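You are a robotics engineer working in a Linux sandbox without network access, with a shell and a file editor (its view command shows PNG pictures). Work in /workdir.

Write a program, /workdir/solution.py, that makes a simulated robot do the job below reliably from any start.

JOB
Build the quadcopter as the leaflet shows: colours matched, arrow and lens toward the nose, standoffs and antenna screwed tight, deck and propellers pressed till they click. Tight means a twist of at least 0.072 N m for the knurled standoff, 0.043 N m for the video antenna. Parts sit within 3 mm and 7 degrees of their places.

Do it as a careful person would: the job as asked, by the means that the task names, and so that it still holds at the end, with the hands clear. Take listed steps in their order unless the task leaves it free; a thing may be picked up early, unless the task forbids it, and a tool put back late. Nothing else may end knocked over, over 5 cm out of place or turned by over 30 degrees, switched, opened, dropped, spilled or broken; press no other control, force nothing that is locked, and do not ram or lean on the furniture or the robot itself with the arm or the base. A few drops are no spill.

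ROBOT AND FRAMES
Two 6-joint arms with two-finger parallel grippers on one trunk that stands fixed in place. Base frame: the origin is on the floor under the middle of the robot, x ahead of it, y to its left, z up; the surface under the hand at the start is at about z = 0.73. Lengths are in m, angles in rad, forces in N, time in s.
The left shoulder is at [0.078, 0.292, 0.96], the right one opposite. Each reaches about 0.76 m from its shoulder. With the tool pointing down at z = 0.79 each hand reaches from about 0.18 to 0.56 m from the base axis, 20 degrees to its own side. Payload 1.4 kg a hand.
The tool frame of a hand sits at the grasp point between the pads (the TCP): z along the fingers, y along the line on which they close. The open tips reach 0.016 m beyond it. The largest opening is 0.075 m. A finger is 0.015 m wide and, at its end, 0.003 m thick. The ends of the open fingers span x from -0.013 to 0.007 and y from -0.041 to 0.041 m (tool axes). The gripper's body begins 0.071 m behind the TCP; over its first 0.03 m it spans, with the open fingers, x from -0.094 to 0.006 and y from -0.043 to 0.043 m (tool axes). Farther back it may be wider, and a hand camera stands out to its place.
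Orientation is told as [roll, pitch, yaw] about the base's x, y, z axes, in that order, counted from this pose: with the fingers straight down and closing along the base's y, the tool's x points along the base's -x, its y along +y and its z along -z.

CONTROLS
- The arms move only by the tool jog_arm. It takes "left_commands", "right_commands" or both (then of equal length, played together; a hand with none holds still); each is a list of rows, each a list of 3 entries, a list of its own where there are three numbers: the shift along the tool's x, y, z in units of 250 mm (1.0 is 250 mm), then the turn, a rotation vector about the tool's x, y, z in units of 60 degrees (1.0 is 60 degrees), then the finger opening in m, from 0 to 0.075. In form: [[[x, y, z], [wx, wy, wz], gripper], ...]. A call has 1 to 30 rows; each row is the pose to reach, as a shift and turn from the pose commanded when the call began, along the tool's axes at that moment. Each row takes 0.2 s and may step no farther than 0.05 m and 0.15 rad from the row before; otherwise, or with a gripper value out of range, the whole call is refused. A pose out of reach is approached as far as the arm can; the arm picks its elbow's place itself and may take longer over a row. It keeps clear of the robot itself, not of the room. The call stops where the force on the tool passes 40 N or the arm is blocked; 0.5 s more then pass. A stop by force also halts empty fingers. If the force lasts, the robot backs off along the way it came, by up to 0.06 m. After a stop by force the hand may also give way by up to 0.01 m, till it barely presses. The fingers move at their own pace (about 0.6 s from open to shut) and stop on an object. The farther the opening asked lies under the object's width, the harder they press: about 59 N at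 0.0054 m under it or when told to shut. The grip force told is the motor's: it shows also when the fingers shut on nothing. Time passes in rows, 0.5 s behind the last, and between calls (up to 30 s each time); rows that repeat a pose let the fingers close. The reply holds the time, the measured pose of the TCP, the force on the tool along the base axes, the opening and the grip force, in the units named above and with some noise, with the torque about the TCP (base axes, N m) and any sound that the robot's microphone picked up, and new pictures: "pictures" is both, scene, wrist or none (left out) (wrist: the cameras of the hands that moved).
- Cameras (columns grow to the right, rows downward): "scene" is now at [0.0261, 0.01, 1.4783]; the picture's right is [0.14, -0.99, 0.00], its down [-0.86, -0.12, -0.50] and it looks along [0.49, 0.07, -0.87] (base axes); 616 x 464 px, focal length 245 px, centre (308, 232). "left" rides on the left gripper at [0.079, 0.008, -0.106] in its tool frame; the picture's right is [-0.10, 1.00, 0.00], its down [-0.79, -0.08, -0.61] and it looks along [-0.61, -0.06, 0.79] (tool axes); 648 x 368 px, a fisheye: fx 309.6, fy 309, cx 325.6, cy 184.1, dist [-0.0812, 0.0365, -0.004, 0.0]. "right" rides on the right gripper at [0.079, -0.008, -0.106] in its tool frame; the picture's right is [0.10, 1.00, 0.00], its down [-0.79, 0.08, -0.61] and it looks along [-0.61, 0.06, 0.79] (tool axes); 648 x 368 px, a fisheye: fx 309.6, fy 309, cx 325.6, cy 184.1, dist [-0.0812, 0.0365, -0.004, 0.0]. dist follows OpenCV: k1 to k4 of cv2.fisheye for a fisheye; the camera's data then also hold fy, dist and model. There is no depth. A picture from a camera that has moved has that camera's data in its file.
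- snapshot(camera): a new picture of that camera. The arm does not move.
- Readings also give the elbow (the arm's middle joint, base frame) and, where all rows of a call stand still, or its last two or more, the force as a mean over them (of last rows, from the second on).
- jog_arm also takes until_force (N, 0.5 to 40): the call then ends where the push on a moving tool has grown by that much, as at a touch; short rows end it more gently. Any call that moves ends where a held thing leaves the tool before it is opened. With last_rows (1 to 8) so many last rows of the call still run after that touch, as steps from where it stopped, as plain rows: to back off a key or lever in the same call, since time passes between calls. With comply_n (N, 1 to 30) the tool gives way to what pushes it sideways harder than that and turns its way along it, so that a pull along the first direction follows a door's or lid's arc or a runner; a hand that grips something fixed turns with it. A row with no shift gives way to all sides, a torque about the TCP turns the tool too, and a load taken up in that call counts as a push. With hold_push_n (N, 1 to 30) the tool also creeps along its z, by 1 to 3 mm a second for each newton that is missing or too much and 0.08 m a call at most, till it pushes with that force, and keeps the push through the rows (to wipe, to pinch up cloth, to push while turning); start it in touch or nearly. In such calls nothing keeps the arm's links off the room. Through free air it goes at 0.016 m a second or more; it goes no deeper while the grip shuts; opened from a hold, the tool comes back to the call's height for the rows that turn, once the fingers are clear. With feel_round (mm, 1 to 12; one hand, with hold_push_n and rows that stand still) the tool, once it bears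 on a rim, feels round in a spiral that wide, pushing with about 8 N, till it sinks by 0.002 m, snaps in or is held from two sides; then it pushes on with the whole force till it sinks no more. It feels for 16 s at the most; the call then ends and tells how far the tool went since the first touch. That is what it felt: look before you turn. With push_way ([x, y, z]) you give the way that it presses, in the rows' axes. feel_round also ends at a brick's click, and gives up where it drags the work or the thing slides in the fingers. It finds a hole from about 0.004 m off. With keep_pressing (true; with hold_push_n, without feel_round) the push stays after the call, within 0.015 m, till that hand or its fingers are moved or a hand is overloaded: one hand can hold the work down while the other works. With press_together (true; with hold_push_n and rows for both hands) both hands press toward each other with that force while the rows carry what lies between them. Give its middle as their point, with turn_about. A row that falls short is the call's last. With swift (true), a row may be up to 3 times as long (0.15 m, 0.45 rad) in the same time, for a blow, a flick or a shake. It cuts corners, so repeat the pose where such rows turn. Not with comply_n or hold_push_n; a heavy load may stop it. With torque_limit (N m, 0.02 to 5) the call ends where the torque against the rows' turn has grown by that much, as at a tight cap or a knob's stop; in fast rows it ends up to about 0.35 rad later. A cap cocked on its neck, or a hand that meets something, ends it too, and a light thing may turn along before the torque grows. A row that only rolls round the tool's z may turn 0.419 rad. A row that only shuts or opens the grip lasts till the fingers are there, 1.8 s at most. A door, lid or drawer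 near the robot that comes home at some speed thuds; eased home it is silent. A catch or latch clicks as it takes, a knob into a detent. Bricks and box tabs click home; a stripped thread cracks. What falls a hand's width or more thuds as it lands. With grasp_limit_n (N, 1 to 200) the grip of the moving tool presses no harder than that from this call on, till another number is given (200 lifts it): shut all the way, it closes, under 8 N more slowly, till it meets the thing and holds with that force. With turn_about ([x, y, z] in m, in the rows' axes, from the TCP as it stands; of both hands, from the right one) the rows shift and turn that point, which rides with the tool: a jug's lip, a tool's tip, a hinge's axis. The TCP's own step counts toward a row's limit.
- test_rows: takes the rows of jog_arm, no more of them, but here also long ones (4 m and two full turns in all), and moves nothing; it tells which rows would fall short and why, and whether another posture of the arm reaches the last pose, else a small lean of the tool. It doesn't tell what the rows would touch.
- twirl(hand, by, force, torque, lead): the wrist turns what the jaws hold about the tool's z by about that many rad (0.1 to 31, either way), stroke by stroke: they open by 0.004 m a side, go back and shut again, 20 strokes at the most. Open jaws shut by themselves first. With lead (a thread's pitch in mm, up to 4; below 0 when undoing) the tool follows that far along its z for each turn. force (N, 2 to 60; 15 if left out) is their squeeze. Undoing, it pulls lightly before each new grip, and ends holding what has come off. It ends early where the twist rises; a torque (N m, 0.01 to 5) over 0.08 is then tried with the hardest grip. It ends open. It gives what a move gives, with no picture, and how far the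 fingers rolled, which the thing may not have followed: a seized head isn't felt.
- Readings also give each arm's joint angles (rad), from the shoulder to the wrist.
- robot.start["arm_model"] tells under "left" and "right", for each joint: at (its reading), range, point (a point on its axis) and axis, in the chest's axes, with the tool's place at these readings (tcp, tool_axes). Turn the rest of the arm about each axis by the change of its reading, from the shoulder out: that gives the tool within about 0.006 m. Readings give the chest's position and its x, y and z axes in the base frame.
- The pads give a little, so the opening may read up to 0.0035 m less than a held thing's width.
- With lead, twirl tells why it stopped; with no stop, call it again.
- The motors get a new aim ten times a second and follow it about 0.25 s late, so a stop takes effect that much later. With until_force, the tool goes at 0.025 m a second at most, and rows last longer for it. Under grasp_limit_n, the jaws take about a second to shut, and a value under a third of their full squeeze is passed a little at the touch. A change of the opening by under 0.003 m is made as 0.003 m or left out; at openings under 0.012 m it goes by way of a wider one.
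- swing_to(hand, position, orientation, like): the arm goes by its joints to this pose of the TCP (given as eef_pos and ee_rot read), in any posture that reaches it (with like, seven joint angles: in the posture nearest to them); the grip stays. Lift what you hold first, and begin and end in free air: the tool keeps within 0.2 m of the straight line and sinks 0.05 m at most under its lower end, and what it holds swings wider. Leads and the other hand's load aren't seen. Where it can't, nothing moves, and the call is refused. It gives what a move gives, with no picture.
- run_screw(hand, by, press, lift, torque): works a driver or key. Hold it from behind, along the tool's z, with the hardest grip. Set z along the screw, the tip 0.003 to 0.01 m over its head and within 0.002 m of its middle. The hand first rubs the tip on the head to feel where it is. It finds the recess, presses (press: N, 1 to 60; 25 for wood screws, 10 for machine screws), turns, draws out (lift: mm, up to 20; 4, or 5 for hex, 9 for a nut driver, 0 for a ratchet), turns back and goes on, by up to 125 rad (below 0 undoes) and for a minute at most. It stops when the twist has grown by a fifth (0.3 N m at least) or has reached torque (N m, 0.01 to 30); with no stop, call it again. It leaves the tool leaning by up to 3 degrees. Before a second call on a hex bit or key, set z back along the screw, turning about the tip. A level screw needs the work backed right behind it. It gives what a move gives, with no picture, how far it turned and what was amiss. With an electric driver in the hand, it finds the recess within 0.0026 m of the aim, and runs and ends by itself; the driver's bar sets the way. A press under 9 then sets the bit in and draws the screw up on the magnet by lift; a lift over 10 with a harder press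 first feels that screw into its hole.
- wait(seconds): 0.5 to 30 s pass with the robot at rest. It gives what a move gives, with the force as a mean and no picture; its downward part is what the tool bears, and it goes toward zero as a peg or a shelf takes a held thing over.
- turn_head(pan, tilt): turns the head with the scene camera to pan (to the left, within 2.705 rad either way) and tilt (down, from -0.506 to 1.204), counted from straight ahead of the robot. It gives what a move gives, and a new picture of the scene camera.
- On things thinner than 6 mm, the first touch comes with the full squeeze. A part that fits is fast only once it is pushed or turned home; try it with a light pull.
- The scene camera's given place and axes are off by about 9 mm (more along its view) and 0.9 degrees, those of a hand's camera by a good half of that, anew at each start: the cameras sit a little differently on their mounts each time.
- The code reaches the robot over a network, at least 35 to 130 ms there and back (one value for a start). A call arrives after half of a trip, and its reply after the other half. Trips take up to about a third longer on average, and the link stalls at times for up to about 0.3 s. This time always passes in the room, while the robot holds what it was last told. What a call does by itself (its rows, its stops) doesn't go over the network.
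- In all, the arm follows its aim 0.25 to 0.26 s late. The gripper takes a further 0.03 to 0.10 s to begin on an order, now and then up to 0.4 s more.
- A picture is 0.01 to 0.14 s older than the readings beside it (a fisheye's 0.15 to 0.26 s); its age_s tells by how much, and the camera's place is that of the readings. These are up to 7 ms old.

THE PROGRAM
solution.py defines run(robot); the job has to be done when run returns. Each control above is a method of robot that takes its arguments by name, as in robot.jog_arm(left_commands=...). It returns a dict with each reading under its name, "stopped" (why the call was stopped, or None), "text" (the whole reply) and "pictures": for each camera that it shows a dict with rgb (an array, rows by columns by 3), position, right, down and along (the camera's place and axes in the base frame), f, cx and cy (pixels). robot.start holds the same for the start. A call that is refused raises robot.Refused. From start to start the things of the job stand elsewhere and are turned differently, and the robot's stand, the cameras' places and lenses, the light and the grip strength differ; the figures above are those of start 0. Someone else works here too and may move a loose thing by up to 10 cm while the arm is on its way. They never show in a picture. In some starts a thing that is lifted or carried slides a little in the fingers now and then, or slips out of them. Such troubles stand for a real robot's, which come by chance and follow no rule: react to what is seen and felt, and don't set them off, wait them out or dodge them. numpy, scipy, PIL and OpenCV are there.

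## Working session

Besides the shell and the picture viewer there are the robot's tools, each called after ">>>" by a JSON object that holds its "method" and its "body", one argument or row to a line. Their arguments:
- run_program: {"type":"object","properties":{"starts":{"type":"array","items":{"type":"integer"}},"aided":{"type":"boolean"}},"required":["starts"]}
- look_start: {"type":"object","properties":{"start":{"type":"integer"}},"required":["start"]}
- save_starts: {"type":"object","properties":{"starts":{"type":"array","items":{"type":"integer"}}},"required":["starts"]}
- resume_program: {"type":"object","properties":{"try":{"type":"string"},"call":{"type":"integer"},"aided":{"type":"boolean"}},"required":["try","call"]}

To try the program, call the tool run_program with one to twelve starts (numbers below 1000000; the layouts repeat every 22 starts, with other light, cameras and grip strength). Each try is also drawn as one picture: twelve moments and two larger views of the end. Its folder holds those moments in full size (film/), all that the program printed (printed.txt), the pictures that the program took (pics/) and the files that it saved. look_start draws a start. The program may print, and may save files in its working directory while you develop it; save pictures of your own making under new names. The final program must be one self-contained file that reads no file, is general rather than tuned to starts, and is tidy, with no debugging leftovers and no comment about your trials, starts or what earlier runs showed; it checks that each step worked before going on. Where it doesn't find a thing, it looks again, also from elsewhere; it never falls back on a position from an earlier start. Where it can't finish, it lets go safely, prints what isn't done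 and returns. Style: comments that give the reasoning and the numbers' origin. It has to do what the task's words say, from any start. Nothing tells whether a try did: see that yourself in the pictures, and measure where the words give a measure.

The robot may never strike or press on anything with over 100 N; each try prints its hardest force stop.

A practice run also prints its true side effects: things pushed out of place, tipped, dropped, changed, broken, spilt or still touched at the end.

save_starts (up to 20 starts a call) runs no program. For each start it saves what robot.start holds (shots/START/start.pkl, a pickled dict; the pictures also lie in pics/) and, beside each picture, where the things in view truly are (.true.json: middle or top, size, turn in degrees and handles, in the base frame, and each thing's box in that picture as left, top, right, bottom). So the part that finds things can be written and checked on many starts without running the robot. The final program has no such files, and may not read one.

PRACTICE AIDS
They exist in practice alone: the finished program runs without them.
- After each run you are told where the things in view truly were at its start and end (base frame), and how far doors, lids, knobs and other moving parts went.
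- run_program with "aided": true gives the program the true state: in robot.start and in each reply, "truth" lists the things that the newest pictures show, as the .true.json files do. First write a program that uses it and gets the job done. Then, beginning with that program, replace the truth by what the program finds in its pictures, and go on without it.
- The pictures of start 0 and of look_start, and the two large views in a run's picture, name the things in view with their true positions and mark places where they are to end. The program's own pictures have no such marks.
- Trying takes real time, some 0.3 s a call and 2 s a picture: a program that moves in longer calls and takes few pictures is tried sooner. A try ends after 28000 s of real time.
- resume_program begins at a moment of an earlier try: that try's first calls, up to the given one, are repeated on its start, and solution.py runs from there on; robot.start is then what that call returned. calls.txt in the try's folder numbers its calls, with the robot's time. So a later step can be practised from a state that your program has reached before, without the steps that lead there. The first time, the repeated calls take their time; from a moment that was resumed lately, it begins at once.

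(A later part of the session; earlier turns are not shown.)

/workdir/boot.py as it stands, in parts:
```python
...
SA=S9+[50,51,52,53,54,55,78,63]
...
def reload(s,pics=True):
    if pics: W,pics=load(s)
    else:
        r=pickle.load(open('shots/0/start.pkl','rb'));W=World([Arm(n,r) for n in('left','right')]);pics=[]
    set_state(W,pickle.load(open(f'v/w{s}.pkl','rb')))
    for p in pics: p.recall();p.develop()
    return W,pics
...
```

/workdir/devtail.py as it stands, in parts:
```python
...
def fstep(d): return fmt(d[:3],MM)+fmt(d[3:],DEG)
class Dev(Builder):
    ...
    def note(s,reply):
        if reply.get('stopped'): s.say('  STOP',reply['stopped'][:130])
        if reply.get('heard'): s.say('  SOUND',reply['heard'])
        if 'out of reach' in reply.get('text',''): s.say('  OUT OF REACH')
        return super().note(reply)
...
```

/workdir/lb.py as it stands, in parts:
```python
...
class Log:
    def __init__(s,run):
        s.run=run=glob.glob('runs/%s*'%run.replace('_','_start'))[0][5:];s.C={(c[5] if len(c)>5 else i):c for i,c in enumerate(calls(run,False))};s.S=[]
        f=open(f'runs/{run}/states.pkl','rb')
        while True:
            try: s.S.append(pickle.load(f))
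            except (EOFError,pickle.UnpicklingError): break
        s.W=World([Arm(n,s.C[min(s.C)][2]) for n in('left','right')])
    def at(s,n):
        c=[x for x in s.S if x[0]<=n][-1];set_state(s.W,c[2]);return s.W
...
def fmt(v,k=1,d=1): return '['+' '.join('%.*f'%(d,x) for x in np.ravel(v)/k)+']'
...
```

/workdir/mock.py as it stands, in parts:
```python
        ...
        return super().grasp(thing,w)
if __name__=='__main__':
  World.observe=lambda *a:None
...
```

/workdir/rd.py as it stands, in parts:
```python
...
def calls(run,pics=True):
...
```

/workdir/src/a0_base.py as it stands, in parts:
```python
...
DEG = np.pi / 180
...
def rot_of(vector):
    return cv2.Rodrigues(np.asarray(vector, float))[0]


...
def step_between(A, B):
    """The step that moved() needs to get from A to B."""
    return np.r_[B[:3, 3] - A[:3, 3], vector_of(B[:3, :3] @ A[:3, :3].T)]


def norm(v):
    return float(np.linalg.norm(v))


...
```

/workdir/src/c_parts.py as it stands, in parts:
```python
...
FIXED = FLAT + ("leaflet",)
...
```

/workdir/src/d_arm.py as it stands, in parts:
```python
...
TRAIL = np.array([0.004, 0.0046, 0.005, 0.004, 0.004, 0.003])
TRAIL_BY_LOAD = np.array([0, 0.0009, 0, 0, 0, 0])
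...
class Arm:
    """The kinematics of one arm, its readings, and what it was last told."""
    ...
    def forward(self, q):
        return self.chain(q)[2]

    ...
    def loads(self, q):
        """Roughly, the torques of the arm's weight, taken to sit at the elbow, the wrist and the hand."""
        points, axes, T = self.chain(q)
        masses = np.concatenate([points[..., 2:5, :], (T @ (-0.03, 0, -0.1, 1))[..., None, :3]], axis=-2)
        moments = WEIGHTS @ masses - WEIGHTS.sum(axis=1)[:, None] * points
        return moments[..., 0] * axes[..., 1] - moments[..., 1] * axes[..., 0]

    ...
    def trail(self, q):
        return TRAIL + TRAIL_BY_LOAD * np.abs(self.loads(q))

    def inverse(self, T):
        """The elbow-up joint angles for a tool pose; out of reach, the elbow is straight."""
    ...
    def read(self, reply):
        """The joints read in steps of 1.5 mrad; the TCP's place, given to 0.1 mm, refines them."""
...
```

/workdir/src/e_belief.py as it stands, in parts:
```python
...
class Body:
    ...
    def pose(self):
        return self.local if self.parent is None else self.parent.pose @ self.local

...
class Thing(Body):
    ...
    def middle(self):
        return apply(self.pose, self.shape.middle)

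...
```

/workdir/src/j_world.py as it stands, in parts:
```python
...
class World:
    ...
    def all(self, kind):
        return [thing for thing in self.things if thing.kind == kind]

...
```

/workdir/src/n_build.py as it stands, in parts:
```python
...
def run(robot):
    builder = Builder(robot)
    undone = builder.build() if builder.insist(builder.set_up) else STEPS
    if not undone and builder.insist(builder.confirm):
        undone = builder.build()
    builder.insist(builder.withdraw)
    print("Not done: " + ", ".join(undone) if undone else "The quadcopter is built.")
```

```bash
cd /workdir && ./lq 016_70 550 600 | grep -v " fit " | head -30; echo; ./lq 016_70 905 945 | grep -v "q0.[012]" | head -50; ls runs/016_start70 runs/016_start70/film | head -40
```

```text
550 STEP standoff cpu 109
555 SLIDE standoff [660 -429 736] by [-111 46 0] right lean 37 roll -25
558 descended 1 [1.0 1.3 -0.8] F [-5.0 0.0 1.6]
559 leant 4 F [1.4 0.0 5.7] moved [-0.8 1.9 -2.7]
560 pushed 4 F [3.9 -0.3 1.6] M [-0.05 -0.01 -0.02] miss [1.2 3.4 -7.9][1.0 0.3 0.6] gap 7.6 turned 0.0
564 TROUBLE the standoff isn't where it was
564 STEP standoff cpu 112
565 look_at [551 -380 736]
567 CRASH Traceback (most recent call last):
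567 STEP standoff cpu 113
567 look_at [551 -380 736]
567 CRASH Traceback (most recent call last):
567 STEP standoff cpu 114
567 look_at [551 -380 736]
567 CRASH Traceback (most recent call last):
567 STEP standoff cpu 114
567 look_at [551 -380 736]
567 CRASH Traceback (most recent call last):
567 STEP standoff cpu 114
567 look_at [551 -380 736]
567 CRASH Traceback (most recent call last):
567 STEP power board cpu 115
567 plan power board [339 54 734] left lean 7 cost 5.1 to 1 [431 169 754] pad [-4.0 0.0 13.6] w 36
571 descended 1 [0.0 -0.7 -0.5] F [-0.6 0.6 1.3]
572 gripped, gap 35.0 of 36.0
575 off seat [1.7 -1.5 44.6][0.7 0.0 0.2]
577 at [-0.3 0.3 22.0] F [-0.4 0.0 4.5]
580 at [-1.0 -1.7 18.8] F [1.4 -0.5 0.4]
581 at [-1.2 -0.5 8.8] F [0.2 0.1 0.0]
582 at [-1.4 -1.2 -0.4] F [-0.4 0.3 4.1]

906 STEP blue propeller cpu 176
909 SLIDE blue propeller [745 486 739] by [-120 0 0] left lean 46 roll -46
911 descended 1 [-0.1 0.9 0.9] F [-3.0 -1.4 1.1]
912 leant 4 F [0.7 0.4 4.7] moved [-0.8 0.1 -2.9]
913 pushed 4 F [2.8 0.6 0.0] M [-0.02 -0.02 0.02] miss [-8.0 -6.0 -17.6][-1.2 2.8 -0.2] gap 6.2 turned 0.0
917 TROUBLE the blue propeller isn't where it was
917 STEP blue propeller cpu 179
918 look_at [617 480 739]
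926 missing ['battery', 'standoff']
926 plan blue propeller [735 484 738] left lean 52 cost 16.0 to None [387 -18 730] pad [0.0 -0.0 15.3] w 13
929 fit blue propeller q0.76 n113 [1.7 -0.0 -1.4][-0.2 0.0 0.1]
932 descended 1 [-0.7 0.8 -0.5] F [0.3 0.7 0.1]
933 gripped, gap 12.4 of 13.1
936 fit blue propeller q0.40 n103 [0.0 0.0 0.0][0.0 0.0 0.0]
936 fit blue propeller q0.41 n109 [0.0 0.0 0.0][0.0 0.0 0.0]
936 TROUBLE the blue propeller isn't in the fingers as it was
936 STEP withdraw cpu 188
938 SOUND thud
runs/016_start70:
calls.pkl
calls.txt
film
film.png
log.txt
pics
printed.txt
solution.py
states.pkl

runs/016_start70/film:
00_0s.png
01_80s.png
02_123s.png
03_205s.png
04_290s.png
05_460s.png
06_637s.png
07_927s.png
08_1093s.png
09_1348s.png
10_1586s.png
11_1884s.png
```

```bash
cd /workdir && cat > e1.py <<'E'
exec(open('lb.py').read())
for s in SA:
    W,_=reload(s,False)
    out=[]
    for t in W.things:
        if t.found and t.kind not in FIXED:
            r=min(norm(t.middle[:2]-h.arm.base[:2]) for h in W.hands)
            if r>0.63: out.append('%s r%.0f (%.0f,%.0f)'%(t.kind,r*1000,*(t.middle[:2]*1000)))
    print(s,s%22,'; '.join(out))
E
./py e1.py
```

```text
44 0 red arm r653 (674,523)
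45 1 
46 2 
47 3 receiver r720 (773,-399); standoff r639 (697,-255)
48 4 blue propeller r708 (743,486); battery r701 (759,-345)
49 5 
57 13 blue propeller r660 (720,309)
58 14 
59 15 antenna r649 (675,-505)
60 16 red propeller r652 (700,425)
61 17 red propeller r637 (696,339)
62 18 
50 6 flight controller r711 (763,-405)
51 7 standoff r686 (745,-277)
52 8 power board r705 (743,-475)
53 9 blue arm r641 (699,351); red propeller r672 (692,530)
54 10 
55 11 
78 12 blue propeller r658 (715,362); flight controller r706 (763,-366)
63 19 
```

```bash
cd /workdir
cp -r src src_bak6; ./lq 016_20 735 835 120 | grep -v " fit " | head -70
```

```text
738 frame at [389.1 153.0 730.2] 160.4
738 sits True [-0.3 -0.1 1.1][-0.6 0.4 0.8]
738 STEP receiver cpu 138
738 plan receiver [545 107 739] left lean 15 cost 2.2 to 1 [407 204 745] pad [2.8 0.0 19.4] w 16
747 descended 3 [3.4 -2.6 5.6] F [-1.2 0.6 6.3]
747 TROUBLE a finger met something at the receiver
747 STEP receiver cpu 143
748 plan receiver [545 106 739] left lean 15 cost 2.3 to 0 [407 204 745] pad [-0.0 -2.0 19.4] w 26
753 descended 1 [0.1 -1.5 -2.4] F [-1.9 0.3 0.8]
754 gripped, gap 24.8 of 26.0
759 off seat [1.2 0.3 29.3][-0.1 0.6 0.8]
762 at [-0.9 -1.1 3.5] F [0.3 0.5 0.6]
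763 at [-0.1 0.2 -1.1] F [0.3 -0.9 4.3]
763 lowered True
767 frame at [389.9 152.6 730.3] 160.3
767 sits True [0.0 0.9 -0.9][-0.3 -0.1 0.1]
767 STEP nose camera cpu 146
767 plan nose camera [575 -220 741] right lean 22 cost 2.8 to 0 [369 95 744] pad [0.0 3.0 22.6] w 22
774 descended 1 [-1.8 0.1 -7.5] F [1.5 1.3 0.2]
775 gripped, gap 21.1 of 22.0
780 TROUBLE the nose camera isn't in the fingers as it was
780 STEP nose camera cpu 150
785 descended 1 [-0.4 -1.6 1.4] F [-0.2 -0.5 3.0]
790 plan nose camera [322 -3 741] left lean 7 cost 1.9 to 0 [369 95 744] pad [-0.0 -3.0 20.2] w 22
797 descended 1 [-0.6 0.7 -0.1] F [-0.7 1.1 -0.8]
798 gripped, gap 21.1 of 22.0
802 off seat [0.1 0.9 30.9][-1.4 1.4 -0.5]
804 at [-0.2 -1.0 4.5] F [0.2 -0.7 1.0]
805 at [0.5 -0.1 0.2] F [-0.6 -0.4 3.9]
805 lowered True
809 frame at [390.1 152.6 730.4] 160.4
809 sits True [-0.3 0.0 -0.2][-0.6 0.4 0.1]
809 STEP antenna cpu 156
809 plan antenna [477 -388 772] right lean 31 cost 9.5 to None [302 -12 730] pad [0.0 0.0 62.1] w 15
820 descended 3 [0.3 -10.0 15.8] F [-1.6 -0.9 8.2]
820 TROUBLE a finger met something at the antenna
820 STEP antenna cpu 159
821 plan antenna [476 -386 774] right lean 1 cost 9.8 to None [302 -12 730] pad [1.4 -0.4 64.0] w 15
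824 TROUBLE the antenna isn't where it was
824 STEP antenna cpu 161
824 look_at [476 -386 774]
825 CRASH Traceback (most recent call last):
825 STEP antenna cpu 162
825 look_at [476 -386 774]
825 CRASH Traceback (most recent call last):
825 STEP deck cpu 162
825 plan deck [247 -138 736] left lean 7 cost 4.6 to 0 [390 152 784] pad [0.0 16.0 16.0] w 38
831 descended 1 [0.1 1.1 -1.8] F [-1.9 1.7 0.6]
832 gripped, gap 36.0 of 37.6
835 off seat [-0.9 0.5 25.7][0.3 0.9 0.7]
```

```bash
cd /workdir && ./lq 016_20 738 748 120 | grep " fit "; ./lq 016_20 767 775 | grep fit; ./lq 016_20 809 821 | grep fit; cat > e1.py <<'E'
exec(open('lb.py').read())
L=Log('016_20')
for a,b,name in ((738,748,'left'),(767,775,'right'),(809,821,'right')):
    W=L.at(a);arm=W.hands[name=='right'].arm
    for n in range(a,b):
        c=L.C[n];r=c[2];kw=c[1]
        if c[0]=='snapshot': print(n,'snap');continue
        rows=kw.get(name+'_commands')
        print(n,c[0],len(rows) if rows else '-',fmt(np.array(rows[-1][0])*250) if rows else '',fmt(np.array(r[name+'_eef_pos'])*1000),fmt(np.delete(r[name+'_joint angles'],2),1,3),fmt(r[name+'_ft_force']),'t%.1f'%r['clock'])
E
./py e1.py
```

```text
738 fit frame q0.60 n687 [0.7 -0.1 -0.1][-0.1 -0.0 -0.1]
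738 fit clamp plate q0.58 n130 [0.2 -0.1 -0.3][-0.1 -0.1 -0.2]
738 fit flight controller q0.79 n207 [-1.6 -0.8 -0.5][-0.7 0.2 -0.7]
738 fit flight controller q0.79 n206 [-0.5 0.2 -0.3][-0.4 0.3 -0.7]
742 fit receiver q0.97 n52 [0.8 -2.0 0.8][0.2 0.0 -0.1]
767 fit frame q0.75 n729 [0.6 -0.1 -0.5][-0.0 0.1 0.0]
767 fit receiver q0.77 n31 [-0.5 0.0 -0.3][-0.1 0.3 -0.2]
767 fit receiver q0.76 n36 [-0.1 0.4 -0.0][0.0 0.0 -0.2]
771 fit nose camera q0.91 n101 [-1.7 -1.0 1.8][0.3 -0.2 0.4]
809 fit frame q0.75 n682 [1.3 0.2 -0.3][-0.0 0.3 -0.1]
809 fit nose camera q0.82 n70 [0.1 -0.8 0.3][0.3 -0.6 -0.1]
809 fit nose camera q0.82 n68 [0.1 -0.3 0.0][0.0 -0.1 -0.0]
815 fit antenna q0.69 n36 [-0.6 0.6 -2.6][0.3 -0.0 -0.4]
738 snap
739 jog_arm -  [298.1 438.6 982.7] [-0.520 0.094 1.705 1.250 1.574 -0.019] [-0.9 -0.6 -0.1] t1459.8
740 jog_arm 18 [-37.2 -417.3 180.9] [549.3 93.4 808.9] [0.400 1.070 0.878 0.911 1.691 0.485] [-4.7 2.0 0.9] t1464.4
741 wait -  [549.4 93.3 808.9] [0.400 1.070 0.878 0.911 1.691 0.485] [-3.9 2.0 0.1] t1465.5
742 snap
743 jog_arm 4 [12.5 2.5 38.5] [550.0 93.9 771.4] [0.398 1.110 0.953 0.792 1.693 0.490] [0.7 -0.9 0.9] t1467.3
744 jog_arm 3 [-8.5 -3.3 -12.4] [550.2 94.3 772.5] [0.396 1.108 0.955 0.792 1.691 0.489] [4.2 -2.0 -1.1] t1468.6
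745 jog_arm 4 [6.3 0.7 7.9] [549.7 92.4 770.7] [0.400 1.094 0.990 0.757 1.693 0.490] [2.5 -1.2 2.9] t1470.2
746 jog_arm 5 [9.9 4.6 15.9] [550.1 93.5 769.1] [0.398 1.096 0.995 0.750 1.693 0.492] [0.1 0.0 5.6] t1471.8
747 jog_arm 5 [1.3 -0.2 3.8] [549.8 93.1 768.6] [0.400 1.093 1.002 0.744 1.693 0.490] [-1.2 0.6 6.3] t1473.4
767 snap
768 jog_arm -  [334.6 -326.9 979.2] [-0.099 0.094 1.717 1.236 1.569 0.002] [0.5 0.4 0.3] t1512.2
769 jog_arm 18 [-206.0 128.0 206.4] [577.2 -217.3 809.8] [0.201 1.162 0.689 1.197 1.944 1.257] [-0.9 -0.2 0.6] t1516.9
770 wait -  [577.2 -217.3 809.7] [0.201 1.162 0.689 1.197 1.944 1.257] [-0.8 0.2 0.7] t1518.0
771 snap
772 jog_arm 4 [12.4 -0.8 38.6] [575.9 -220.3 768.9] [0.195 1.189 0.805 1.059 1.948 1.260] [0.0 -0.3 0.2] t1519.7
773 jog_arm 2 [-3.1 1.3 -6.8] [574.9 -220.6 771.4] [0.195 1.194 0.780 1.087 1.948 1.260] [-3.5 -1.0 0.6] t1520.7
774 jog_arm 5 [8.6 -4.1 20.2] [572.3 -222.6 751.2] [0.194 1.211 0.831 1.025 1.950 1.257] [1.5 1.3 0.2] t1522.3
809 snap
810 jog_arm -  [334.0 -329.8 983.8] [-0.108 0.091 1.703 1.251 1.569 -0.005] [-0.2 0.2 -0.1] t1593.1
811 jog_arm -  [334.0 -329.8 983.8] [-0.108 0.091 1.703 1.251 1.569 -0.005] [0.4 -0.9 -0.1] t1594.5
812 jog_arm 30 [-138.0 -43.0 150.1] [482.5 -388.0 853.8] [0.079 0.822 1.365 1.084 2.098 -1.377] [-4.6 0.2 0.2] t1601.5
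813 jog_arm 1 [0.0 0.0 0.0] [483.5 -387.9 853.7] [0.079 0.824 1.361 1.084 2.098 -1.379] [-2.7 -0.6 0.5] t1602.3
814 wait -  [483.5 -387.9 853.7] [0.079 0.824 1.361 1.084 2.098 -1.379] [-2.0 0.4 -1.0] t1603.4
815 snap
816 jog_arm 4 [-23.6 2.3 29.4] [483.8 -388.3 827.9] [0.086 0.864 1.414 0.986 2.128 -1.388] [-1.4 -1.0 2.9] t1605.1
817 jog_arm 5 [-1.1 0.5 0.3] [481.4 -389.7 827.3] [0.087 0.864 1.424 0.984 2.138 -1.388] [0.5 -0.7 3.3] t1606.7
818 jog_arm 6 [-12.2 1.8 11.4] [481.7 -390.3 826.0] [0.087 0.866 1.429 0.974 2.145 -1.389] [0.2 -0.5 7.1] t1608.5
819 jog_arm 7 [-2.1 -0.2 3.4] [483.1 -390.4 826.0] [0.089 0.867 1.429 0.967 2.154 -1.389] [-0.3 -0.1 7.7] t1610.6
820 jog_arm 8 [-0.4 0.1 4.5] [479.7 -394.3 825.0] [0.086 0.869 1.445 0.962 2.175 -1.389] [-1.6 -0.9 8.2] t1612.8
```

```bash
cd /workdir && cat > kt.py <<'E'
exec(open('lb.py').read())
def chain(run):
    C=[c for c in calls(glob.glob('runs/%s*'%run.replace('_','_start'))[0][5:],False)]
    out={}
    for name in('left','right'):
        arm=Arm(name,C[0][2]);cmd=arm.forward(arm.q);rec=[];seg=0
        for i,c in enumerate(C[1:],1):
            kw,r=c[1],c[2]
            if not isinstance(r,dict) or c[0]=='snapshot': continue
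            q0=arm.q.copy();arm.read(r);rows=kw.get(name+'_commands')
            if rows:
                if r['stopped'] or 'out of reach' in r['text']: seg+=1;cmd=arm.forward(arm.q);continue
                P=np.array([cmd]+[cmd@pose(rot_of(np.array(x[1])*60*DEG),np.array(x[0])*.25) for x in rows]);cmd=P[-1];A=arm.inverse(P)
                rec.append(dict(n=i,seg=seg,A=A,q0=q0,q=arm.q.copy(),F=arm.force.copy(),load=arm.loads(arm.q),gap=arm.gap))
            elif c[0]=='wait' and rec and rec[-1]['n']>=i-3: rec[-1]['q']=arm.q.copy()
        out[name]=rec
    return out
if __name__=='__main__':
  for run in('016_20','016_21','016_69','016_70'):
    R=chain(run)
    for name,rec in R.items():
        print(run,name,len(rec),'segs',rec[-1]['seg']+1)
        for j in range(6):
            X=[];y=[]
            segs=sorted({r['seg'] for r in rec})
            for r in rec:
                d=r['q'][j]-r['q0'][j];A=r['A'][:,j];dl=np.diff(A);dl=dl[np.abs(dl)>1e-3]
                if abs(d)>.02 and len(dl) and (np.sign(dl[-3:])==np.sign(d)).all() and abs(r['F'][2])<3 and r['seg']==0:
                    X.append([np.sign(d),1,abs(r['load'][j])]);y.append(A[-1]-r['q'][j])
            X=np.array(X);y=np.array(y)
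            if len(y)<6: continue
            w=np.linalg.lstsq(X[:,:2],y,rcond=None)[0];res=y-X[:,:2]@w
            print('  j%d n%3d trail %.1f (model %.1f) off %.1f res %.1f'%(j+1,len(y),w[0]*1e3,(TRAIL[j]+TRAIL_BY_LOAD[j]*X[:,2].mean())*1e3,w[1]*1e3,res.std()*1e3),end=';' if j%2==0 else '\n')
E
./py kt.py
```

```text
016_20 left 525 segs 5
  j1 n 40 trail 1.8 (model 4.0) off -0.7 res 3.4;  j2 n 68 trail 12.6 (model 11.6) off 0.1 res 4.8
  j3 n 60 trail 5.3 (model 5.0) off -3.1 res 7.3;  j4 n 75 trail 3.7 (model 4.0) off -0.8 res 6.1
  j5 n 17 trail 5.0 (model 4.0) off 1.3 res 2.4;  j6 n 38 trail 4.2 (model 3.0) off -0.5 res 3.2
016_20 right 209 segs 1
  j1 n 40 trail 2.2 (model 4.0) off -5.1 res 5.0;  j2 n 99 trail 12.2 (model 11.2) off 1.0 res 8.4
  j3 n 90 trail 5.3 (model 5.0) off -7.8 res 14.7;  j4 n106 trail 3.6 (model 4.0) off 3.3 res 9.0
  j5 n 33 trail 6.1 (model 4.0) off 1.8 res 3.4;  j6 n 37 trail 3.9 (model 3.0) off -2.2 res 4.2
016_21 left 119 segs 2
  j1 n 15 trail 1.5 (model 4.0) off -0.8 res 1.9;  j2 n 37 trail 12.1 (model 12.0) off -1.4 res 5.0
  j3 n 37 trail 6.1 (model 5.0) off -4.1 res 7.0;  j4 n 39 trail 5.3 (model 4.0) off -0.5 res 6.3
  j5 n  7 trail 5.5 (model 4.0) off -1.3 res 1.5;  j6 n 17 trail 3.1 (model 3.0) off -0.8 res 2.3
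016_21 right 86 segs 1
  j1 n 26 trail 4.5 (model 4.0) off 1.4 res 3.8;  j2 n 47 trail 13.3 (model 12.6) off -9.5 res 8.2
  j3 n 38 trail 6.5 (model 5.0) off 12.8 res 16.4;  j4 n 48 trail 3.4 (model 4.0) off -5.7 res 11.2
  j5 n 25 trail 2.3 (model 4.0) off -3.0 res 4.1;  j6 n 28 trail 4.6 (model 3.0) off 2.3 res 4.0
016_69 left 383 segs 2
  j1 n 60 trail 2.2 (model 4.0) off 2.9 res 4.4;  j2 n 81 trail 11.4 (model 11.6) off -1.2 res 5.2
  j3 n 96 trail 5.0 (model 5.0) off -7.7 res 8.5;  j4 n129 trail 3.6 (model 4.0) off 2.1 res 7.6
  j5 n 37 trail 7.2 (model 4.0) off -2.3 res 5.2;  j6 n 67 trail 6.1 (model 3.0) off 0.2 res 3.6
016_69 right 372 segs 3
  j1 n 40 trail 2.5 (model 4.0) off 1.2 res 3.7;  j2 n 64 trail 12.0 (model 12.1) off -0.9 res 5.0
  j3 n 51 trail 5.1 (model 5.0) off -2.3 res 5.6;  j4 n 68 trail 4.6 (model 4.0) off -0.4 res 5.6
  j5 n 24 trail 5.6 (model 4.0) off 2.9 res 3.5;  j6 n 41 trail 5.7 (model 3.0) off -0.3 res 4.0
016_70 left 552 segs 5
  j1 n 31 trail 2.5 (model 4.0) off -0.5 res 3.0;  j2 n 63 trail 12.7 (model 11.9) off -0.8 res 7.0
  j3 n 55 trail 7.1 (model 5.0) off -2.6 res 9.5;  j4 n 71 trail 4.3 (model 4.0) off -0.9 res 6.4
  j5 n 13 trail 6.8 (model 4.0) off 0.1 res 3.3;  j6 n 32 trail 6.1 (model 3.0) off 0.3 res 4.2
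016_70 right 160 segs 2
  j1 n 32 trail 2.1 (model 4.0) off -1.9 res 3.8;  j2 n 77 trail 12.9 (model 11.6) off 0.0 res 8.4
  j3 n 62 trail 8.4 (model 5.0) off -11.5 res 20.6;  j4 n 80 trail 3.7 (model 4.0) off 5.0 res 11.4
  j5 n 28 trail 6.7 (model 4.0) off -0.9 res 4.7;  j6 n 35 trail 5.3 (model 3.0) off 0.1 res 3.7
```

```bash
cd /workdir && cat > kt2.py <<'E'
exec(open('lb.py').read())
def chain(C,name,mode):
    arm=Arm(name,C[0][2]);cmd=arm.forward(arm.q);rec=[];seg=0
    for i,c in enumerate(C[1:],1):
        kw,r=c[1],c[2]
        if not isinstance(r,dict) or c[0]=='snapshot': continue
        q0=arm.q.copy();M=arm.forward(q0);arm.read(r);rows=kw.get(name+'_commands')
        if rows:
            if r['stopped'] or 'out of reach' in r['text']: seg+=1;cmd=arm.forward(arm.q);continue
            Rs=M[:3,:3] if mode&1 else cmd[:3,:3];Rt=M[:3,:3] if mode&2 else cmd[:3,:3]
            P=np.array([cmd]+[pose(rot_of(Rt@np.array(x[1])*60*DEG)@cmd[:3,:3],cmd[:3,3]+Rs@np.array(x[0])*.25) for x in rows]);cmd=P[-1];A=arm.inverse(P)
            rec.append(dict(n=i,seg=seg,A=A,q0=q0,q=arm.q.copy(),F=arm.force.copy(),load=arm.loads(arm.q),gap=arm.gap,arm=arm))
        elif c[0]=='wait' and rec and rec[-1]['n']>=i-3: rec[-1]['q']=arm.q.copy()
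    return rec
if __name__=='__main__':
  for run in('016_20','016_69','016_70'):
    C=[c for c in calls(glob.glob('runs/%s*'%run.replace('_','_start'))[0][5:],False)]
    for name in('left','right'):
      for mode in range(4):
        rec=chain(C,name,mode);out=[]
        for j in range(6):
            X=[];y=[]
            for r in rec:
                d=r['q'][j]-r['q0'][j];A=r['A'][:,j];dl=np.diff(A);dl=dl[np.abs(dl)>1e-3]
                if abs(d)>.02 and len(dl) and (np.sign(dl[-3:])==np.sign(d)).all() and abs(r['F'][2])<3 and r['seg']==0:
                    X.append([np.sign(d),1]);y.append(A[-1]-r['q'][j])
            X=np.array(X);y=np.array(y);w=np.linalg.lstsq(X,y,rcond=None)[0];out.append('%.1f/%.1f'%(w[0]*1e3,(y-X@w).std()*1e3))
        print(run,name,mode,*out)
E
./py kt2.py
```

```text
016_20 left 0 1.8/3.4 12.6/4.8 5.3/7.3 3.7/6.1 5.0/2.4 4.2/3.2
016_20 left 1 3.3/6.1 7.0/25.6 8.9/18.2 3.5/24.7 5.2/2.4 3.6/5.9
016_20 left 2 -1.4/8.4 14.8/33.6 0.4/55.6 3.7/52.6 -2.4/23.7 11.4/11.7
016_20 left 3 2.9/13.8 5.4/35.2 8.1/49.3 6.2/53.1 -2.1/24.4 9.4/13.8
016_20 right 0 2.2/5.0 12.2/8.4 5.3/14.7 3.6/9.0 6.1/3.4 3.9/4.2
016_20 right 1 1.7/8.3 9.2/44.4 20.2/96.3 5.1/61.0 5.9/4.6 3.6/9.2
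016_20 right 2 1.3/21.9 17.9/49.4 13.4/126.4 12.0/87.8 2.5/24.8 4.6/26.0
016_20 right 3 1.6/14.9 8.8/55.3 25.8/101.9 8.9/70.3 3.2/22.1 4.1/21.5
016_69 left 0 2.2/4.4 11.4/5.2 5.0/8.5 3.6/7.6 7.2/5.2 6.1/3.6
016_69 left 1 9.6/12.4 7.8/50.5 7.8/58.2 7.2/56.2 6.5/5.5 3.9/15.1
016_69 left 2 -10.6/30.5 13.5/60.4 16.6/109.8 5.7/86.3 -7.3/51.5 10.6/37.6
016_69 left 3 3.9/20.5 7.9/75.5 11.0/98.0 6.5/77.3 -7.3/51.8 12.6/22.3
016_69 right 0 2.5/3.7 12.0/5.0 5.1/5.6 4.6/5.6 5.6/3.5 5.7/4.0
016_69 right 1 2.5/7.0 6.7/27.2 6.2/36.1 5.7/28.5 6.2/4.4 7.3/6.6
016_69 right 2 0.5/7.5 10.6/15.1 4.4/28.3 8.4/22.9 -1.6/14.0 0.3/22.9
016_69 right 3 1.3/7.9 5.4/30.0 7.6/33.1 7.3/25.5 -0.4/12.7 1.7/22.7
016_70 left 0 2.5/3.0 12.7/7.0 7.1/9.5 4.3/6.4 6.8/3.3 6.1/4.2
016_70 left 1 5.2/4.1 15.5/28.2 9.3/23.3 4.3/28.5 7.2/3.4 6.1/4.3
016_70 left 2 1.2/9.6 8.1/32.1 4.4/48.6 2.0/32.9 13.7/16.3 14.6/12.2
016_70 left 3 0.5/9.9 13.9/42.4 11.0/65.1 2.0/40.1 13.7/17.1 15.0/12.5
016_70 right 0 2.1/3.8 12.9/8.4 8.4/20.6 3.7/11.4 6.7/4.7 5.3/3.7
016_70 right 1 -2.2/6.0 11.1/41.9 16.0/117.0 4.3/60.0 6.8/3.9 4.8/8.3
016_70 right 2 -14.0/25.3 15.5/55.1 15.2/104.2 -7.2/62.1 4.1/29.7 0.5/21.0
016_70 right 3 -3.9/14.8 7.8/35.4 6.9/69.5 2.5/48.5 4.0/29.5 12.7/25.6
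```

```bash
cd /workdir && cat > e1.py <<'E'
exec(open('kt2.py').read().split("if __name__")[0])
for run,name in(('016_20','right'),('016_70','right')):
    C=[c for c in calls(glob.glob('runs/%s*'%run.replace('_','_start'))[0][5:],False)]
    rec=chain(C,name,0);print(run)
    k=0
    for r in rec:
        arm=r['arm'];sg=[];ok=True
        for j in range(6):
            A=r['A'][:,j];dl=np.diff(A);dl=dl[np.abs(dl)>1e-3];s=np.sign(dl[-1]) if len(dl) else 0
            run_=0
            for d in dl[::-1]:
                if np.sign(d)!=s: break
                run_+=abs(d)
            sg.append(s*(run_>.035))
        sg=np.array(sg)
        if (sg[1:4]!=0).all() and abs(r['F'][2])<3 and r['seg']==0:
            k+=1
            if k%2: continue
            tr=arm.trail(r['q'])*sg
            print(r['n'],fstep(step_between(arm.forward(r['q']+tr),arm.forward(r['A'][-1]))),''.join('0+-'[int(s)] for s in sg),fmt(r['A'][-1]-r['q']-tr,1e-3,0),'q3 %.2f'%r['q'][2])
E
./py e1.py
```

```text
016_20
17 [1.3 -1.2 1.1][-0.1 -0.1 -0.1] ++-+0- [-3 3 -9 4 2 -0] q3 1.27
27 [-0.3 -0.3 0.2][0.1 0.1 -0.0] --++-+ [-2 -0 0 1 -2 -1] q3 1.23
35 [0.9 1.4 0.9][0.1 -0.4 0.2] -+-+0- [3 -4 -0 -3 -3 0] q3 1.70
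198 [1.0 0.2 -1.8][0.2 0.1 -0.0] 0++-00 [-2 7 -4 -3 -4 -2] q3 1.87
205 [1.7 0.1 0.1][0.4 0.0 0.1] 0++-00 [-5 -1 -0 -3 -5 -8] q3 1.85
214 [0.2 1.7 1.3][0.3 -0.2 -0.1] -++--+ [3 -5 2 -5 -3 4] q3 1.98
221 [4.3 -0.6 1.3][0.3 0.0 -0.3] ++-+-+ [-12 -2 -5 -5 -0 -12] q3 1.77
315 [6.6 4.1 0.2][0.4 -0.2 0.4] -+-+0- [5 35 -69 30 -6 -0] q3 0.95
323 [1.1 1.3 0.4][0.3 -0.3 0.4] +-+--- [1 -2 0 -4 -5 -6] q3 2.24
334 [1.7 0.9 0.5][-0.1 -0.3 -0.2] ++-+++ [0 4 -11 6 2 6] q3 1.62
430 [1.2 -1.3 -0.1][-0.4 -0.2 -0.1] +++-+- [-1 2 -2 -2 7 1] q3 2.17
438 [0.6 -1.3 -0.8][-0.1 -0.3 0.1] ++-++- [-1 -2 8 -9 6 -2] q3 1.66
444 [0.9 -0.8 -0.8][-0.0 -0.3 -0.0] 0--+00 [-1 -1 6 -9 5 -0] q3 1.66
458 [0.7 -0.0 0.9][0.2 -0.2 0.3] 0--+00 [-1 0 -4 7 -2 -9] q3 2.08
469 [2.1 -1.6 -0.4][-0.2 -0.3 -0.3] ---+++ [-4 3 -2 -7 2 1] q3 1.71
560 [3.0 -7.6 -1.5][-0.6 0.1 -0.6] 0++-00 [-10 28 -52 27 9 -5] q3 0.70
566 [5.4 -2.6 -1.1][-0.4 -0.2 -0.9] ++-+++ [-12 12 -11 1 8 0] q3 2.29
576 [3.2 -1.9 0.2][0.0 -0.1 -0.5] -+-+-+ [-8 2 -6 2 -0 0] q3 2.10
593 [1.6 -2.2 4.0][-0.2 -0.3 -0.5] ---+++ [-6 1 -18 10 3 2] q3 1.72
686 [5.1 -3.3 3.3][-0.1 -0.4 -0.4] 0+---0 [-9 -1 -15 10 3 -3] q3 1.95
694 [2.1 -4.7 -1.0][-0.5 -0.1 -0.1] 0-+-00 [-6 -8 19 -4 5 -6] q3 0.78
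708 [3.6 -3.3 2.0][-0.3 -0.1 -0.8] +++-++ [-12 -5 -4 12 5 -1] q3 2.28
718 [5.5 -0.9 5.5][0.3 -0.7 -0.1] 0-+-00 [-7 -5 -10 4 5 -7] q3 0.83
769 [-0.6 -6.6 -0.4][-0.1 0.2 -0.4] -+-+0- [-12 -9 19 -8 1 -5] q3 0.69
776 [2.6 -6.0 5.7][-0.3 -0.5 -0.7] 0--+00 [-10 -5 -12 10 7 2] q3 0.77
778 [7.2 -5.3 2.2][-0.1 -0.3 -0.7] ++-+++ [-17 -3 -4 6 3 -5] q3 1.37
782 [6.4 -3.3 3.3][-0.2 -0.1 -0.8] --+-++ [-16 -1 -16 18 2 -4] q3 1.96
788 [3.8 -2.3 2.6][0.1 -0.3 -0.6] 0--+00 [-10 -6 -2 4 3 -1] q3 1.98
812 [-0.8 -5.1 3.4][-0.4 0.0 -0.0] -+--+- [-9 -9 6 -1 8 -10] q3 1.37
821 [-0.2 -4.0 3.0][0.6 -0.3 -0.7] 0--++0 [-12 -7 -7 7 -10 -2] q3 1.40
846 [1.7 -2.6 4.8][-0.4 -0.2 -0.3] +++--- [-4 -11 -9 15 7 -0] q3 2.16
852 [4.4 -2.2 7.9][-0.0 -1.1 -0.3] 0--+00 [-6 -19 -9 9 -0 -1] q3 2.16
856 [8.8 -3.5 8.2][0.7 -1.1 -1.0] 0-+-00 [-14 -20 10 -12 8 0] q3 0.79
016_70
6 [0.2 -2.7 -0.3][0.0 0.3 -0.4] +-+-0+ [-11 -3 5 2 -4 -4] q3 1.92
22 [0.9 -0.6 1.7][0.1 -0.2 -0.1] -+--++ [-2 1 -8 4 -1 -0] q3 1.06
30 [-2.0 0.0 1.9][-0.1 0.1 0.2] 0-+-0- [1 -6 -2 9 1 -3] q3 1.90
38 [0.1 1.1 1.3][0.2 -0.5 -0.3] 0++-00 [3 -2 2 -3 8 5] q3 0.76
42 [2.2 2.9 2.1][0.1 -0.8 -0.2] 0++-00 [4 1 -5 -8 8 5] q3 0.65
170 [-0.7 -1.1 0.6][-0.1 -0.2 -0.4] +-+-++ [-0 -9 11 -10 5 6] q3 2.41
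280 [4.0 3.4 2.0][0.3 -0.4 0.0] -+-+0- [4 7 -23 9 -4 4] q3 1.40
289 [3.3 0.8 1.3][-0.0 -0.5 0.1] +-+-0- [-1 1 -7 -1 6 -4] q3 1.93
306 [1.3 1.7 2.0][-0.2 -0.6 -0.0] 0---++ [3 2 -8 3 11 0] q3 1.77
310 [1.6 2.7 2.9][0.2 -0.5 0.2] --+--- [3 -2 -7 -0 2 -3] q3 2.24
446 [2.8 -0.2 1.2][0.2 -0.3 0.0] +-+--- [-7 -2 0 -10 2 -10] q3 2.37
456 [1.9 -0.7 2.2][0.2 -0.5 -0.2] ---+-+ [-4 -0 -9 1 -4 -1] q3 1.70
556 [3.3 -2.4 5.6][0.7 -0.3 0.0] 0++-0- [-7 18 -62 40 -14 0] q3 0.64
565 [2.9 -1.0 4.7][0.1 -0.3 -0.1] 0--+00 [-3 -1 -18 13 -3 -0] q3 1.57
589 [0.9 0.2 1.6][0.2 -0.2 -0.4] +++-+0 [-2 -4 -2 3 -4 4] q3 1.96
595 [1.7 0.5 4.2][0.4 -0.6 -0.5] 0--+00 [-3 -12 -3 6 -7 5] q3 1.89
603 [4.9 1.7 6.3][0.3 -0.4 -0.4] 0--+00 [-4 -3 -22 15 -0 4] q3 1.49
643 [4.9 -0.8 2.0][-0.0 -0.4 -0.4] 0++-00 [-4 2 -15 6 2 3] q3 2.24
647 [4.1 1.6 5.6][0.5 -0.6 -0.1] ++-+-- [-3 -5 -13 4 2 -1] q3 1.28
651 [3.7 0.3 4.7][0.4 -0.6 -0.4] 0+-+00 [-4 45 -111 52 4 2] q3 0.36
660 [4.5 0.4 6.2][0.7 -0.7 -0.4] 0--+00 [-7 -11 -5 -1 -0 0] q3 1.36
683 [3.0 -0.1 4.4][0.7 -0.6 0.2] -+-+0- [-4 7 -30 13 -14 -2] q3 0.70
690 [3.4 0.5 4.5][0.6 -0.5 -0.7] ++-+++ [-4 -7 -5 -2 1 8] q3 1.72
698 [4.1 -0.0 6.9][0.7 -0.4 -0.4] 0--+00 [-8 -9 -12 8 -6 1] q3 1.76
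805 [5.0 -0.6 6.2][0.4 -0.6 -0.5] ++--++ [-4 -1 -22 13 -2 7] q3 1.48
813 [5.7 0.7 5.4][0.6 -0.4 -0.8] ++-+++ [-6 12 -40 16 3 8] q3 0.68
```

```bash
cd /workdir && sed -n '743,745p' runs/016_start20/calls.txt | cut -c1-400; ./py - <<'E'
exec(open('lb.py').read())
L=Log('016_20');print(L.C[773][2]['text'][:1500]);print(L.C[773][1])
E
cat > e1.py <<'E'
src=open('kt2.py').read().split("if __name__")[0]
exec(src.replace("Rs=M","rows=[[q_(np.array(x[0])),q_(np.array(x[1]))] for x in rows];Rs=M"))
for run in('016_20','016_70'):
    C=[c for c in calls(glob.glob('runs/%s*'%run.replace('_','_start'))[0][5:],False)]
    for name in('left','right'):
      for lab,q_ in (('none',lambda x:x),('r2',lambda x:x.round(2)),('r3',lambda x:x.round(3)),('r4',lambda x:x.round(4)),('256',lambda x:(x*128).round()/128),('1024',lambda x:(x*512).round()/512)):
        rec=chain(C,name,0);out=[]
        for j in range(6):
            X=[];y=[]
            for r in rec:
                d=r['q'][j]-r['q0'][j];A=r['A'][:,j];dl=np.diff(A);dl=dl[np.abs(dl)>1e-3]
                if abs(d)>.02 and len(dl) and (np.sign(dl[-3:])==np.sign(d)).all() and abs(r['F'][2])<3 and r['seg']==0:
                    X.append([np.sign(d),1]);y.append(A[-1]-r['q'][j])
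            X=np.array(X);y=np.array(y);w=np.linalg.lstsq(X,y,rcond=None)[0];out.append('%.1f/%.1f'%(w[0]*1e3,(y-X@w).std()*1e3))
        print(run,name,lab,*out)
E
./py e1.py
```

```text
743 1467.3 s jog_arm
744 1468.6 s jog_arm
745 1470.2 s jog_arm
clock: 1520.7
left_eef_pos: [0.3023, 0.4327, 0.9821]
left_ee_rot: [-0.002, -0.089, 0.504]
left_ft_force: [-1.9, -1.1, -0.6]
left_wrist_torque: [0.05, 0.03, 0.02]
left_finger_gap: 0.031
left_finger_force: 0.0
left_joint angles: [-0.503, 0.101, 0.0, 1.698, 1.253, 1.569, 0.0]
left_elbow: [0.101, 0.3229, 1.2232]
right_eef_pos: [0.5749, -0.2206, 0.7714]
right_ee_rot: [-0.04, -0.382, -1.071]
right_ft_force: [-3.5, -1.0, 0.6]
right_wrist_torque: [0.01, 0.0, 0.0]
right_finger_gap: 0.0288
right_finger_force: 0.0
right_joint angles: [0.195, 1.194, 0.0, 0.78, 1.087, 1.948, 1.26]
right_elbow: [0.32, -0.248, 1.0569]
right joints allow a turn about the tool's z of: [0.698, -0.524]
chest position: [-0.0001, 0.0002, 0.9601]
chest axes: [[1.0, 0.0, 0.0], [0.0, 1.0, 0.0], [0.0, 0.0, 1.0]]
head pan, tilt: [0.143, 1.103]
{'right_commands': [[[-0.012551744855958447, 0.005278738065730204, -0.027221256067926802], [-0.008008010707557746, -0.002193764046001468, 0.006065020196836775], 0.028999999999999998], [[-0.012551744855958447, 0.005278738065730204, -0.027221256067926802], [-0.008008010707557746, -0.002193764046001468, 0.006065020196836775], 0.028999999999999998]]}
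016_20 left none 1.8/3.4 12.6/4.8 5.3/7.3 3.7/6.1 5.0/2.4 4.2/3.2
016_20 left r2 11.7/29.2 18.2/43.2 8.0/69.7 3.2/52.8 4.1/20.3 -0.3/23.9
016_20 left r3 1.8/3.4 12.4/4.8 4.9/6.9 3.2/6.0 5.1/2.1 4.2/3.4
016_20 left r4 1.8/3.4 12.5/4.8 5.3/7.4 3.7/6.2 5.0/2.5 4.1/3.2
016_20 left 256 -0.8/10.2 9.9/31.7 3.9/55.6 5.1/32.0 2.5/6.3 9.2/21.7
016_20 left 1024 1.5/3.7 11.9/8.0 8.1/9.7 4.6/6.6 4.0/3.2 4.7/3.8
016_20 right none 2.2/5.0 12.2/8.4 5.3/14.7 3.6/9.0 6.1/3.4 3.9/4.2
016_20 right r2 8.9/20.2 15.1/34.7 4.3/63.8 5.1/38.0 0.4/25.3 2.1/17.7
016_20 right r3 2.6/5.2 13.1/10.6 4.9/16.4 3.6/9.2 6.3/3.7 3.9/4.0
016_20 right r4 2.1/4.9 12.1/8.3 5.1/14.9 3.6/9.1 6.1/3.6 3.9/4.2
016_20 right 256 6.0/18.8 19.4/34.6 7.5/56.0 4.8/34.5 2.9/13.9 3.7/23.5
016_20 right 1024 4.0/6.8 12.1/12.4 4.5/20.5 4.0/13.7 6.0/4.4 3.6/7.6
016_70 left none 2.5/3.0 12.7/7.0 7.1/9.5 4.3/6.4 6.8/3.3 6.1/4.2
016_70 left r2 6.0/11.6 13.7/16.2 13.2/51.0 6.5/31.7 4.5/5.2 6.9/26.3
016_70 left r3 2.6/3.0 12.6/7.8 7.7/11.2 4.5/7.3 7.4/3.4 6.1/4.8
016_70 left r4 2.5/3.0 12.6/7.1 7.1/9.6 4.3/6.4 6.9/3.3 6.1/4.2
016_70 left 256 3.4/7.1 11.1/23.7 5.2/43.9 6.2/28.2 9.3/11.9 7.6/12.2
016_70 left 1024 3.0/3.3 13.1/12.1 5.2/19.9 4.1/11.6 8.2/3.8 5.7/4.3
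016_70 right none 2.1/3.8 12.9/8.4 8.4/20.6 3.7/11.4 6.7/4.7 5.3/3.7
016_70 right r2 1.2/9.2 11.2/44.5 23.7/91.5 8.5/41.6 4.9/13.5 5.0/10.4
016_70 right r3 0.6/4.2 14.0/10.3 9.6/26.5 3.5/13.0 6.7/4.4 5.2/4.5
016_70 right r4 2.1/3.8 12.9/8.5 8.4/20.7 3.7/11.4 6.7/4.7 5.3/3.7
016_70 right 256 -2.0/7.8 13.8/18.3 6.9/26.5 6.1/14.3 5.0/6.2 7.8/9.8
016_70 right 1024 2.6/3.6 12.3/8.4 9.2/18.2 3.9/11.4 6.6/4.1 4.7/4.3
```

```bash
cd /workdir && for r in 20 69 70; do grep descended runs/016_start$r/log.txt | sed -E 's/^([0-9]+) [0-9]+ +descended ([0-9]) (\[[^]]*\]) F \[[^ ]* [^ ]* ([^]]*)\]/\1:\2\3\4/' | tr '\n' ' '; echo; echo; done
```

```text
41:1[1.6 0.4 1.2]1.3 50:3[3.2 -1.9 11.2]11.0 60:1[-0.2 -0.1 0.6]0.9 69:1[0.1 1.4 1.8]0.5 80:1[-2.4 3.3 -0.3]1.5 88:1[-0.1 0.7 2.5]4.1 98:1[-1.1 1.0 -0.3]0.8 116:1[1.7 0.5 0.9]2.1 134:1[0.4 1.3 0.1]-0.7 154:1[0.3 -1.0 0.6]0.7 181:1[0.4 -0.1 0.7]1.2 199:1[-0.7 0.2 0.3]-0.7 208:3[-1.0 0.1 2.5]7.3 218:1[0.5 0.5 0.1]1.7 226:1[-0.3 1.9 2.7]1.7 239:1[0.9 -0.2 -0.8]0.3 320:1[1.7 -0.6 0.1]0.4 328:2[0.2 -0.1 3.0]9.0 338:1[1.2 -0.3 1.5]0.5 346:2[2.2 0.4 2.7]5.1 358:1[1.9 0.8 0.3]0.1 435:1[0.2 1.1 0.5]0.1 441:1[-0.7 -0.3 1.1]3.4 452:1[1.7 1.2 0.1]0.1 463:1[0.0 1.3 2.8]2.0 475:1[-0.2 -0.5 -0.1]-0.3 563:2[3.4 2.3 1.4]0.2 570:1[-2.1 -2.5 2.2]5.9 580:1[1.8 -0.2 -0.1]0.6 587:1[2.5 0.5 2.0]3.1 601:2[-2.4 2.5 -2.1]0.6 688:1[-0.9 -0.2 -1.1]0.5 712:1[-0.7 -0.2 0.0]2.0 747:3[3.4 -2.6 5.6]6.3 753:1[0.1 -1.5 -2.4]0.8 774:1[-1.8 0.1 -7.5]0.2 785:1[-0.4 -1.6 1.4]3.0 797:1[-0.6 0.7 -0.1]-0.8 820:3[0.3 -10.0 15.8]8.2 831:1[0.1 1.1 -1.8]0.6 850:1[1.3 1.8 -0.3]0.9 873:1[-1.4 -0.1 -0.5]1.3 890:1[0.3 -0.0 0.8]1.5 909:1[0.7 0.5 -0.5]0.8 928:1[1.0 0.3 0.6]0.7 

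38:1[-1.2 0.0 -0.3]1.2 46:3[0.6 -1.1 3.1]5.7 55:1[-0.2 -0.1 -0.2]0.4 65:3[2.3 1.5 2.5]1.4 76:1[-0.3 0.0 -0.1]1.3 97:1[-1.2 -0.3 0.5]1.5 146:1[-1.4 -2.1 -3.3]1.0 181:1[0.2 -1.0 -0.0]1.6 207:1[-0.6 0.6 0.7]1.1 237:1[1.0 -0.7 0.3]0.3 246:2[1.9 5.0 0.3]1.3 256:1[0.0 -0.8 -0.7]1.1 281:2[0.1 0.2 -2.2]0.9 301:1[1.0 -0.1 0.4]0.7 309:1[0.7 0.2 1.4]-0.2 321:1[0.2 -0.4 -0.6]0.4 330:1[-0.1 1.1 1.7]0.9 342:1[0.4 1.4 -0.3]1.0 438:1[2.4 -1.0 0.1]1.3 444:1[-0.0 -0.6 2.4]3.0 454:1[-1.2 0.5 0.2]0.3 481:1[-0.3 -0.0 -0.9]0.8 557:3[2.5 0.5 1.6]2.9 565:1[2.0 1.1 0.9]3.3 575:1[1.5 0.7 -0.3]1.3 598:1[1.5 -0.9 1.4]0.6 653:3[-0.6 1.3 7.6]10.8 662:1[1.7 -0.9 1.3]1.4 737:1[0.9 -0.8 -0.9]1.2 745:2[1.3 0.6 2.0]2.7 755:1[0.3 -1.2 1.8]2.4 764:3[1.5 -2.1 3.4]9.7 774:1[0.3 0.4 1.0]0.8 828:1[-0.2 0.5 0.2]2.2 839:1[2.1 0.4 1.1]1.2 846:1[1.0 0.0 2.7]4.5 856:1[1.3 0.4 0.7]1.0 877:2[2.2 1.0 -0.7]1.5 885:1[-1.4 -0.1 2.3]2.8 895:1[-1.6 1.0 -0.7]0.5 916:3[2.9 -0.4 2.0]1.3 930:2[0.4 1.3 -2.8]1.8 938:1[2.4 0.9 1.2]0.2 949:1[-2.6 -2.7 -2.5]1.0 

39:1[-0.9 -2.2 -2.6]1.3 47:1[-1.3 -0.5 1.8]2.8 59:2[0.7 -0.8 -0.1]0.7 68:2[1.4 0.0 3.0]4.3 77:1[-0.2 1.1 -0.2]1.3 95:1[-0.0 0.5 0.1]1.1 113:2[1.1 -0.8 -1.5]1.1 136:1[0.5 0.2 1.3]0.8 155:1[-1.1 1.6 -2.3]1.2 176:1[0.3 -0.5 0.5]-0.4 186:3[0.7 0.5 6.1]5.6 198:1[0.7 1.2 1.0]0.2 286:2[0.5 0.0 -1.8]1.6 292:1[2.1 -0.3 2.0]3.3 303:1[0.7 0.4 -0.2]-0.3 328:1[-1.0 -1.0 0.3]1.1 443:1[1.3 1.5 0.9]1.0 449:1[0.9 1.2 1.3]4.1 461:1[-1.8 -0.9 -1.3]1.0 469:3[1.7 -1.4 2.9]2.3 479:1[0.5 0.2 1.4]0.5 558:1[1.0 1.3 -0.8]1.6 571:1[0.0 -0.7 -0.5]1.3 593:1[0.7 -0.8 -0.2]1.0 600:1[0.1 0.3 1.8]3.2 610:1[-1.2 0.0 -0.5]0.6 626:1[0.1 -2.0 1.1]0.9 644:1[-0.1 0.9 0.9]-0.3 657:1[0.7 1.0 2.1]0.3 667:1[-0.0 -0.6 0.6]1.2 687:1[0.1 1.6 1.5]0.7 695:1[0.8 1.7 2.3]1.6 707:1[0.9 -0.4 0.1]0.8 810:1[0.2 0.4 -0.2]-0.3 832:3[2.9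 -1.1 1.7]2.1 845:1[-2.9 -0.2 -0.6]1.2 869:1[-0.9 0.3 -1.5]1.7 890:1[0.7 -0.3 -0.5]0.2 911:1[-0.1 0.9 0.9]1.1 932:1[-0.7 0.8 -0.5]0.1 
```

```bash
cd /workdir && grep -c swing_to runs/*/calls.txt | grep -v ":0"; r=$(grep -l swing_to runs/*/calls.txt | tail -1); grep -B1 -A1 swing_to $r | head -30
```

```text
runs/008_start1/calls.txt:2
runs/008_start11/calls.txt:2
runs/008_start5/calls.txt:2
runs/011_start1/calls.txt:10
71 70.1 s jog_arm
72 70.8 s swing_to
73 71.6 s swing_to
74 72.4 s swing_to
75 73.1 s swing_to
76 73.9 s swing_to
77 74.7 s swing_to
78 75.4 s swing_to
79 76.2 s swing_to
80 77.0 s swing_to
81 77.7 s swing_to
```

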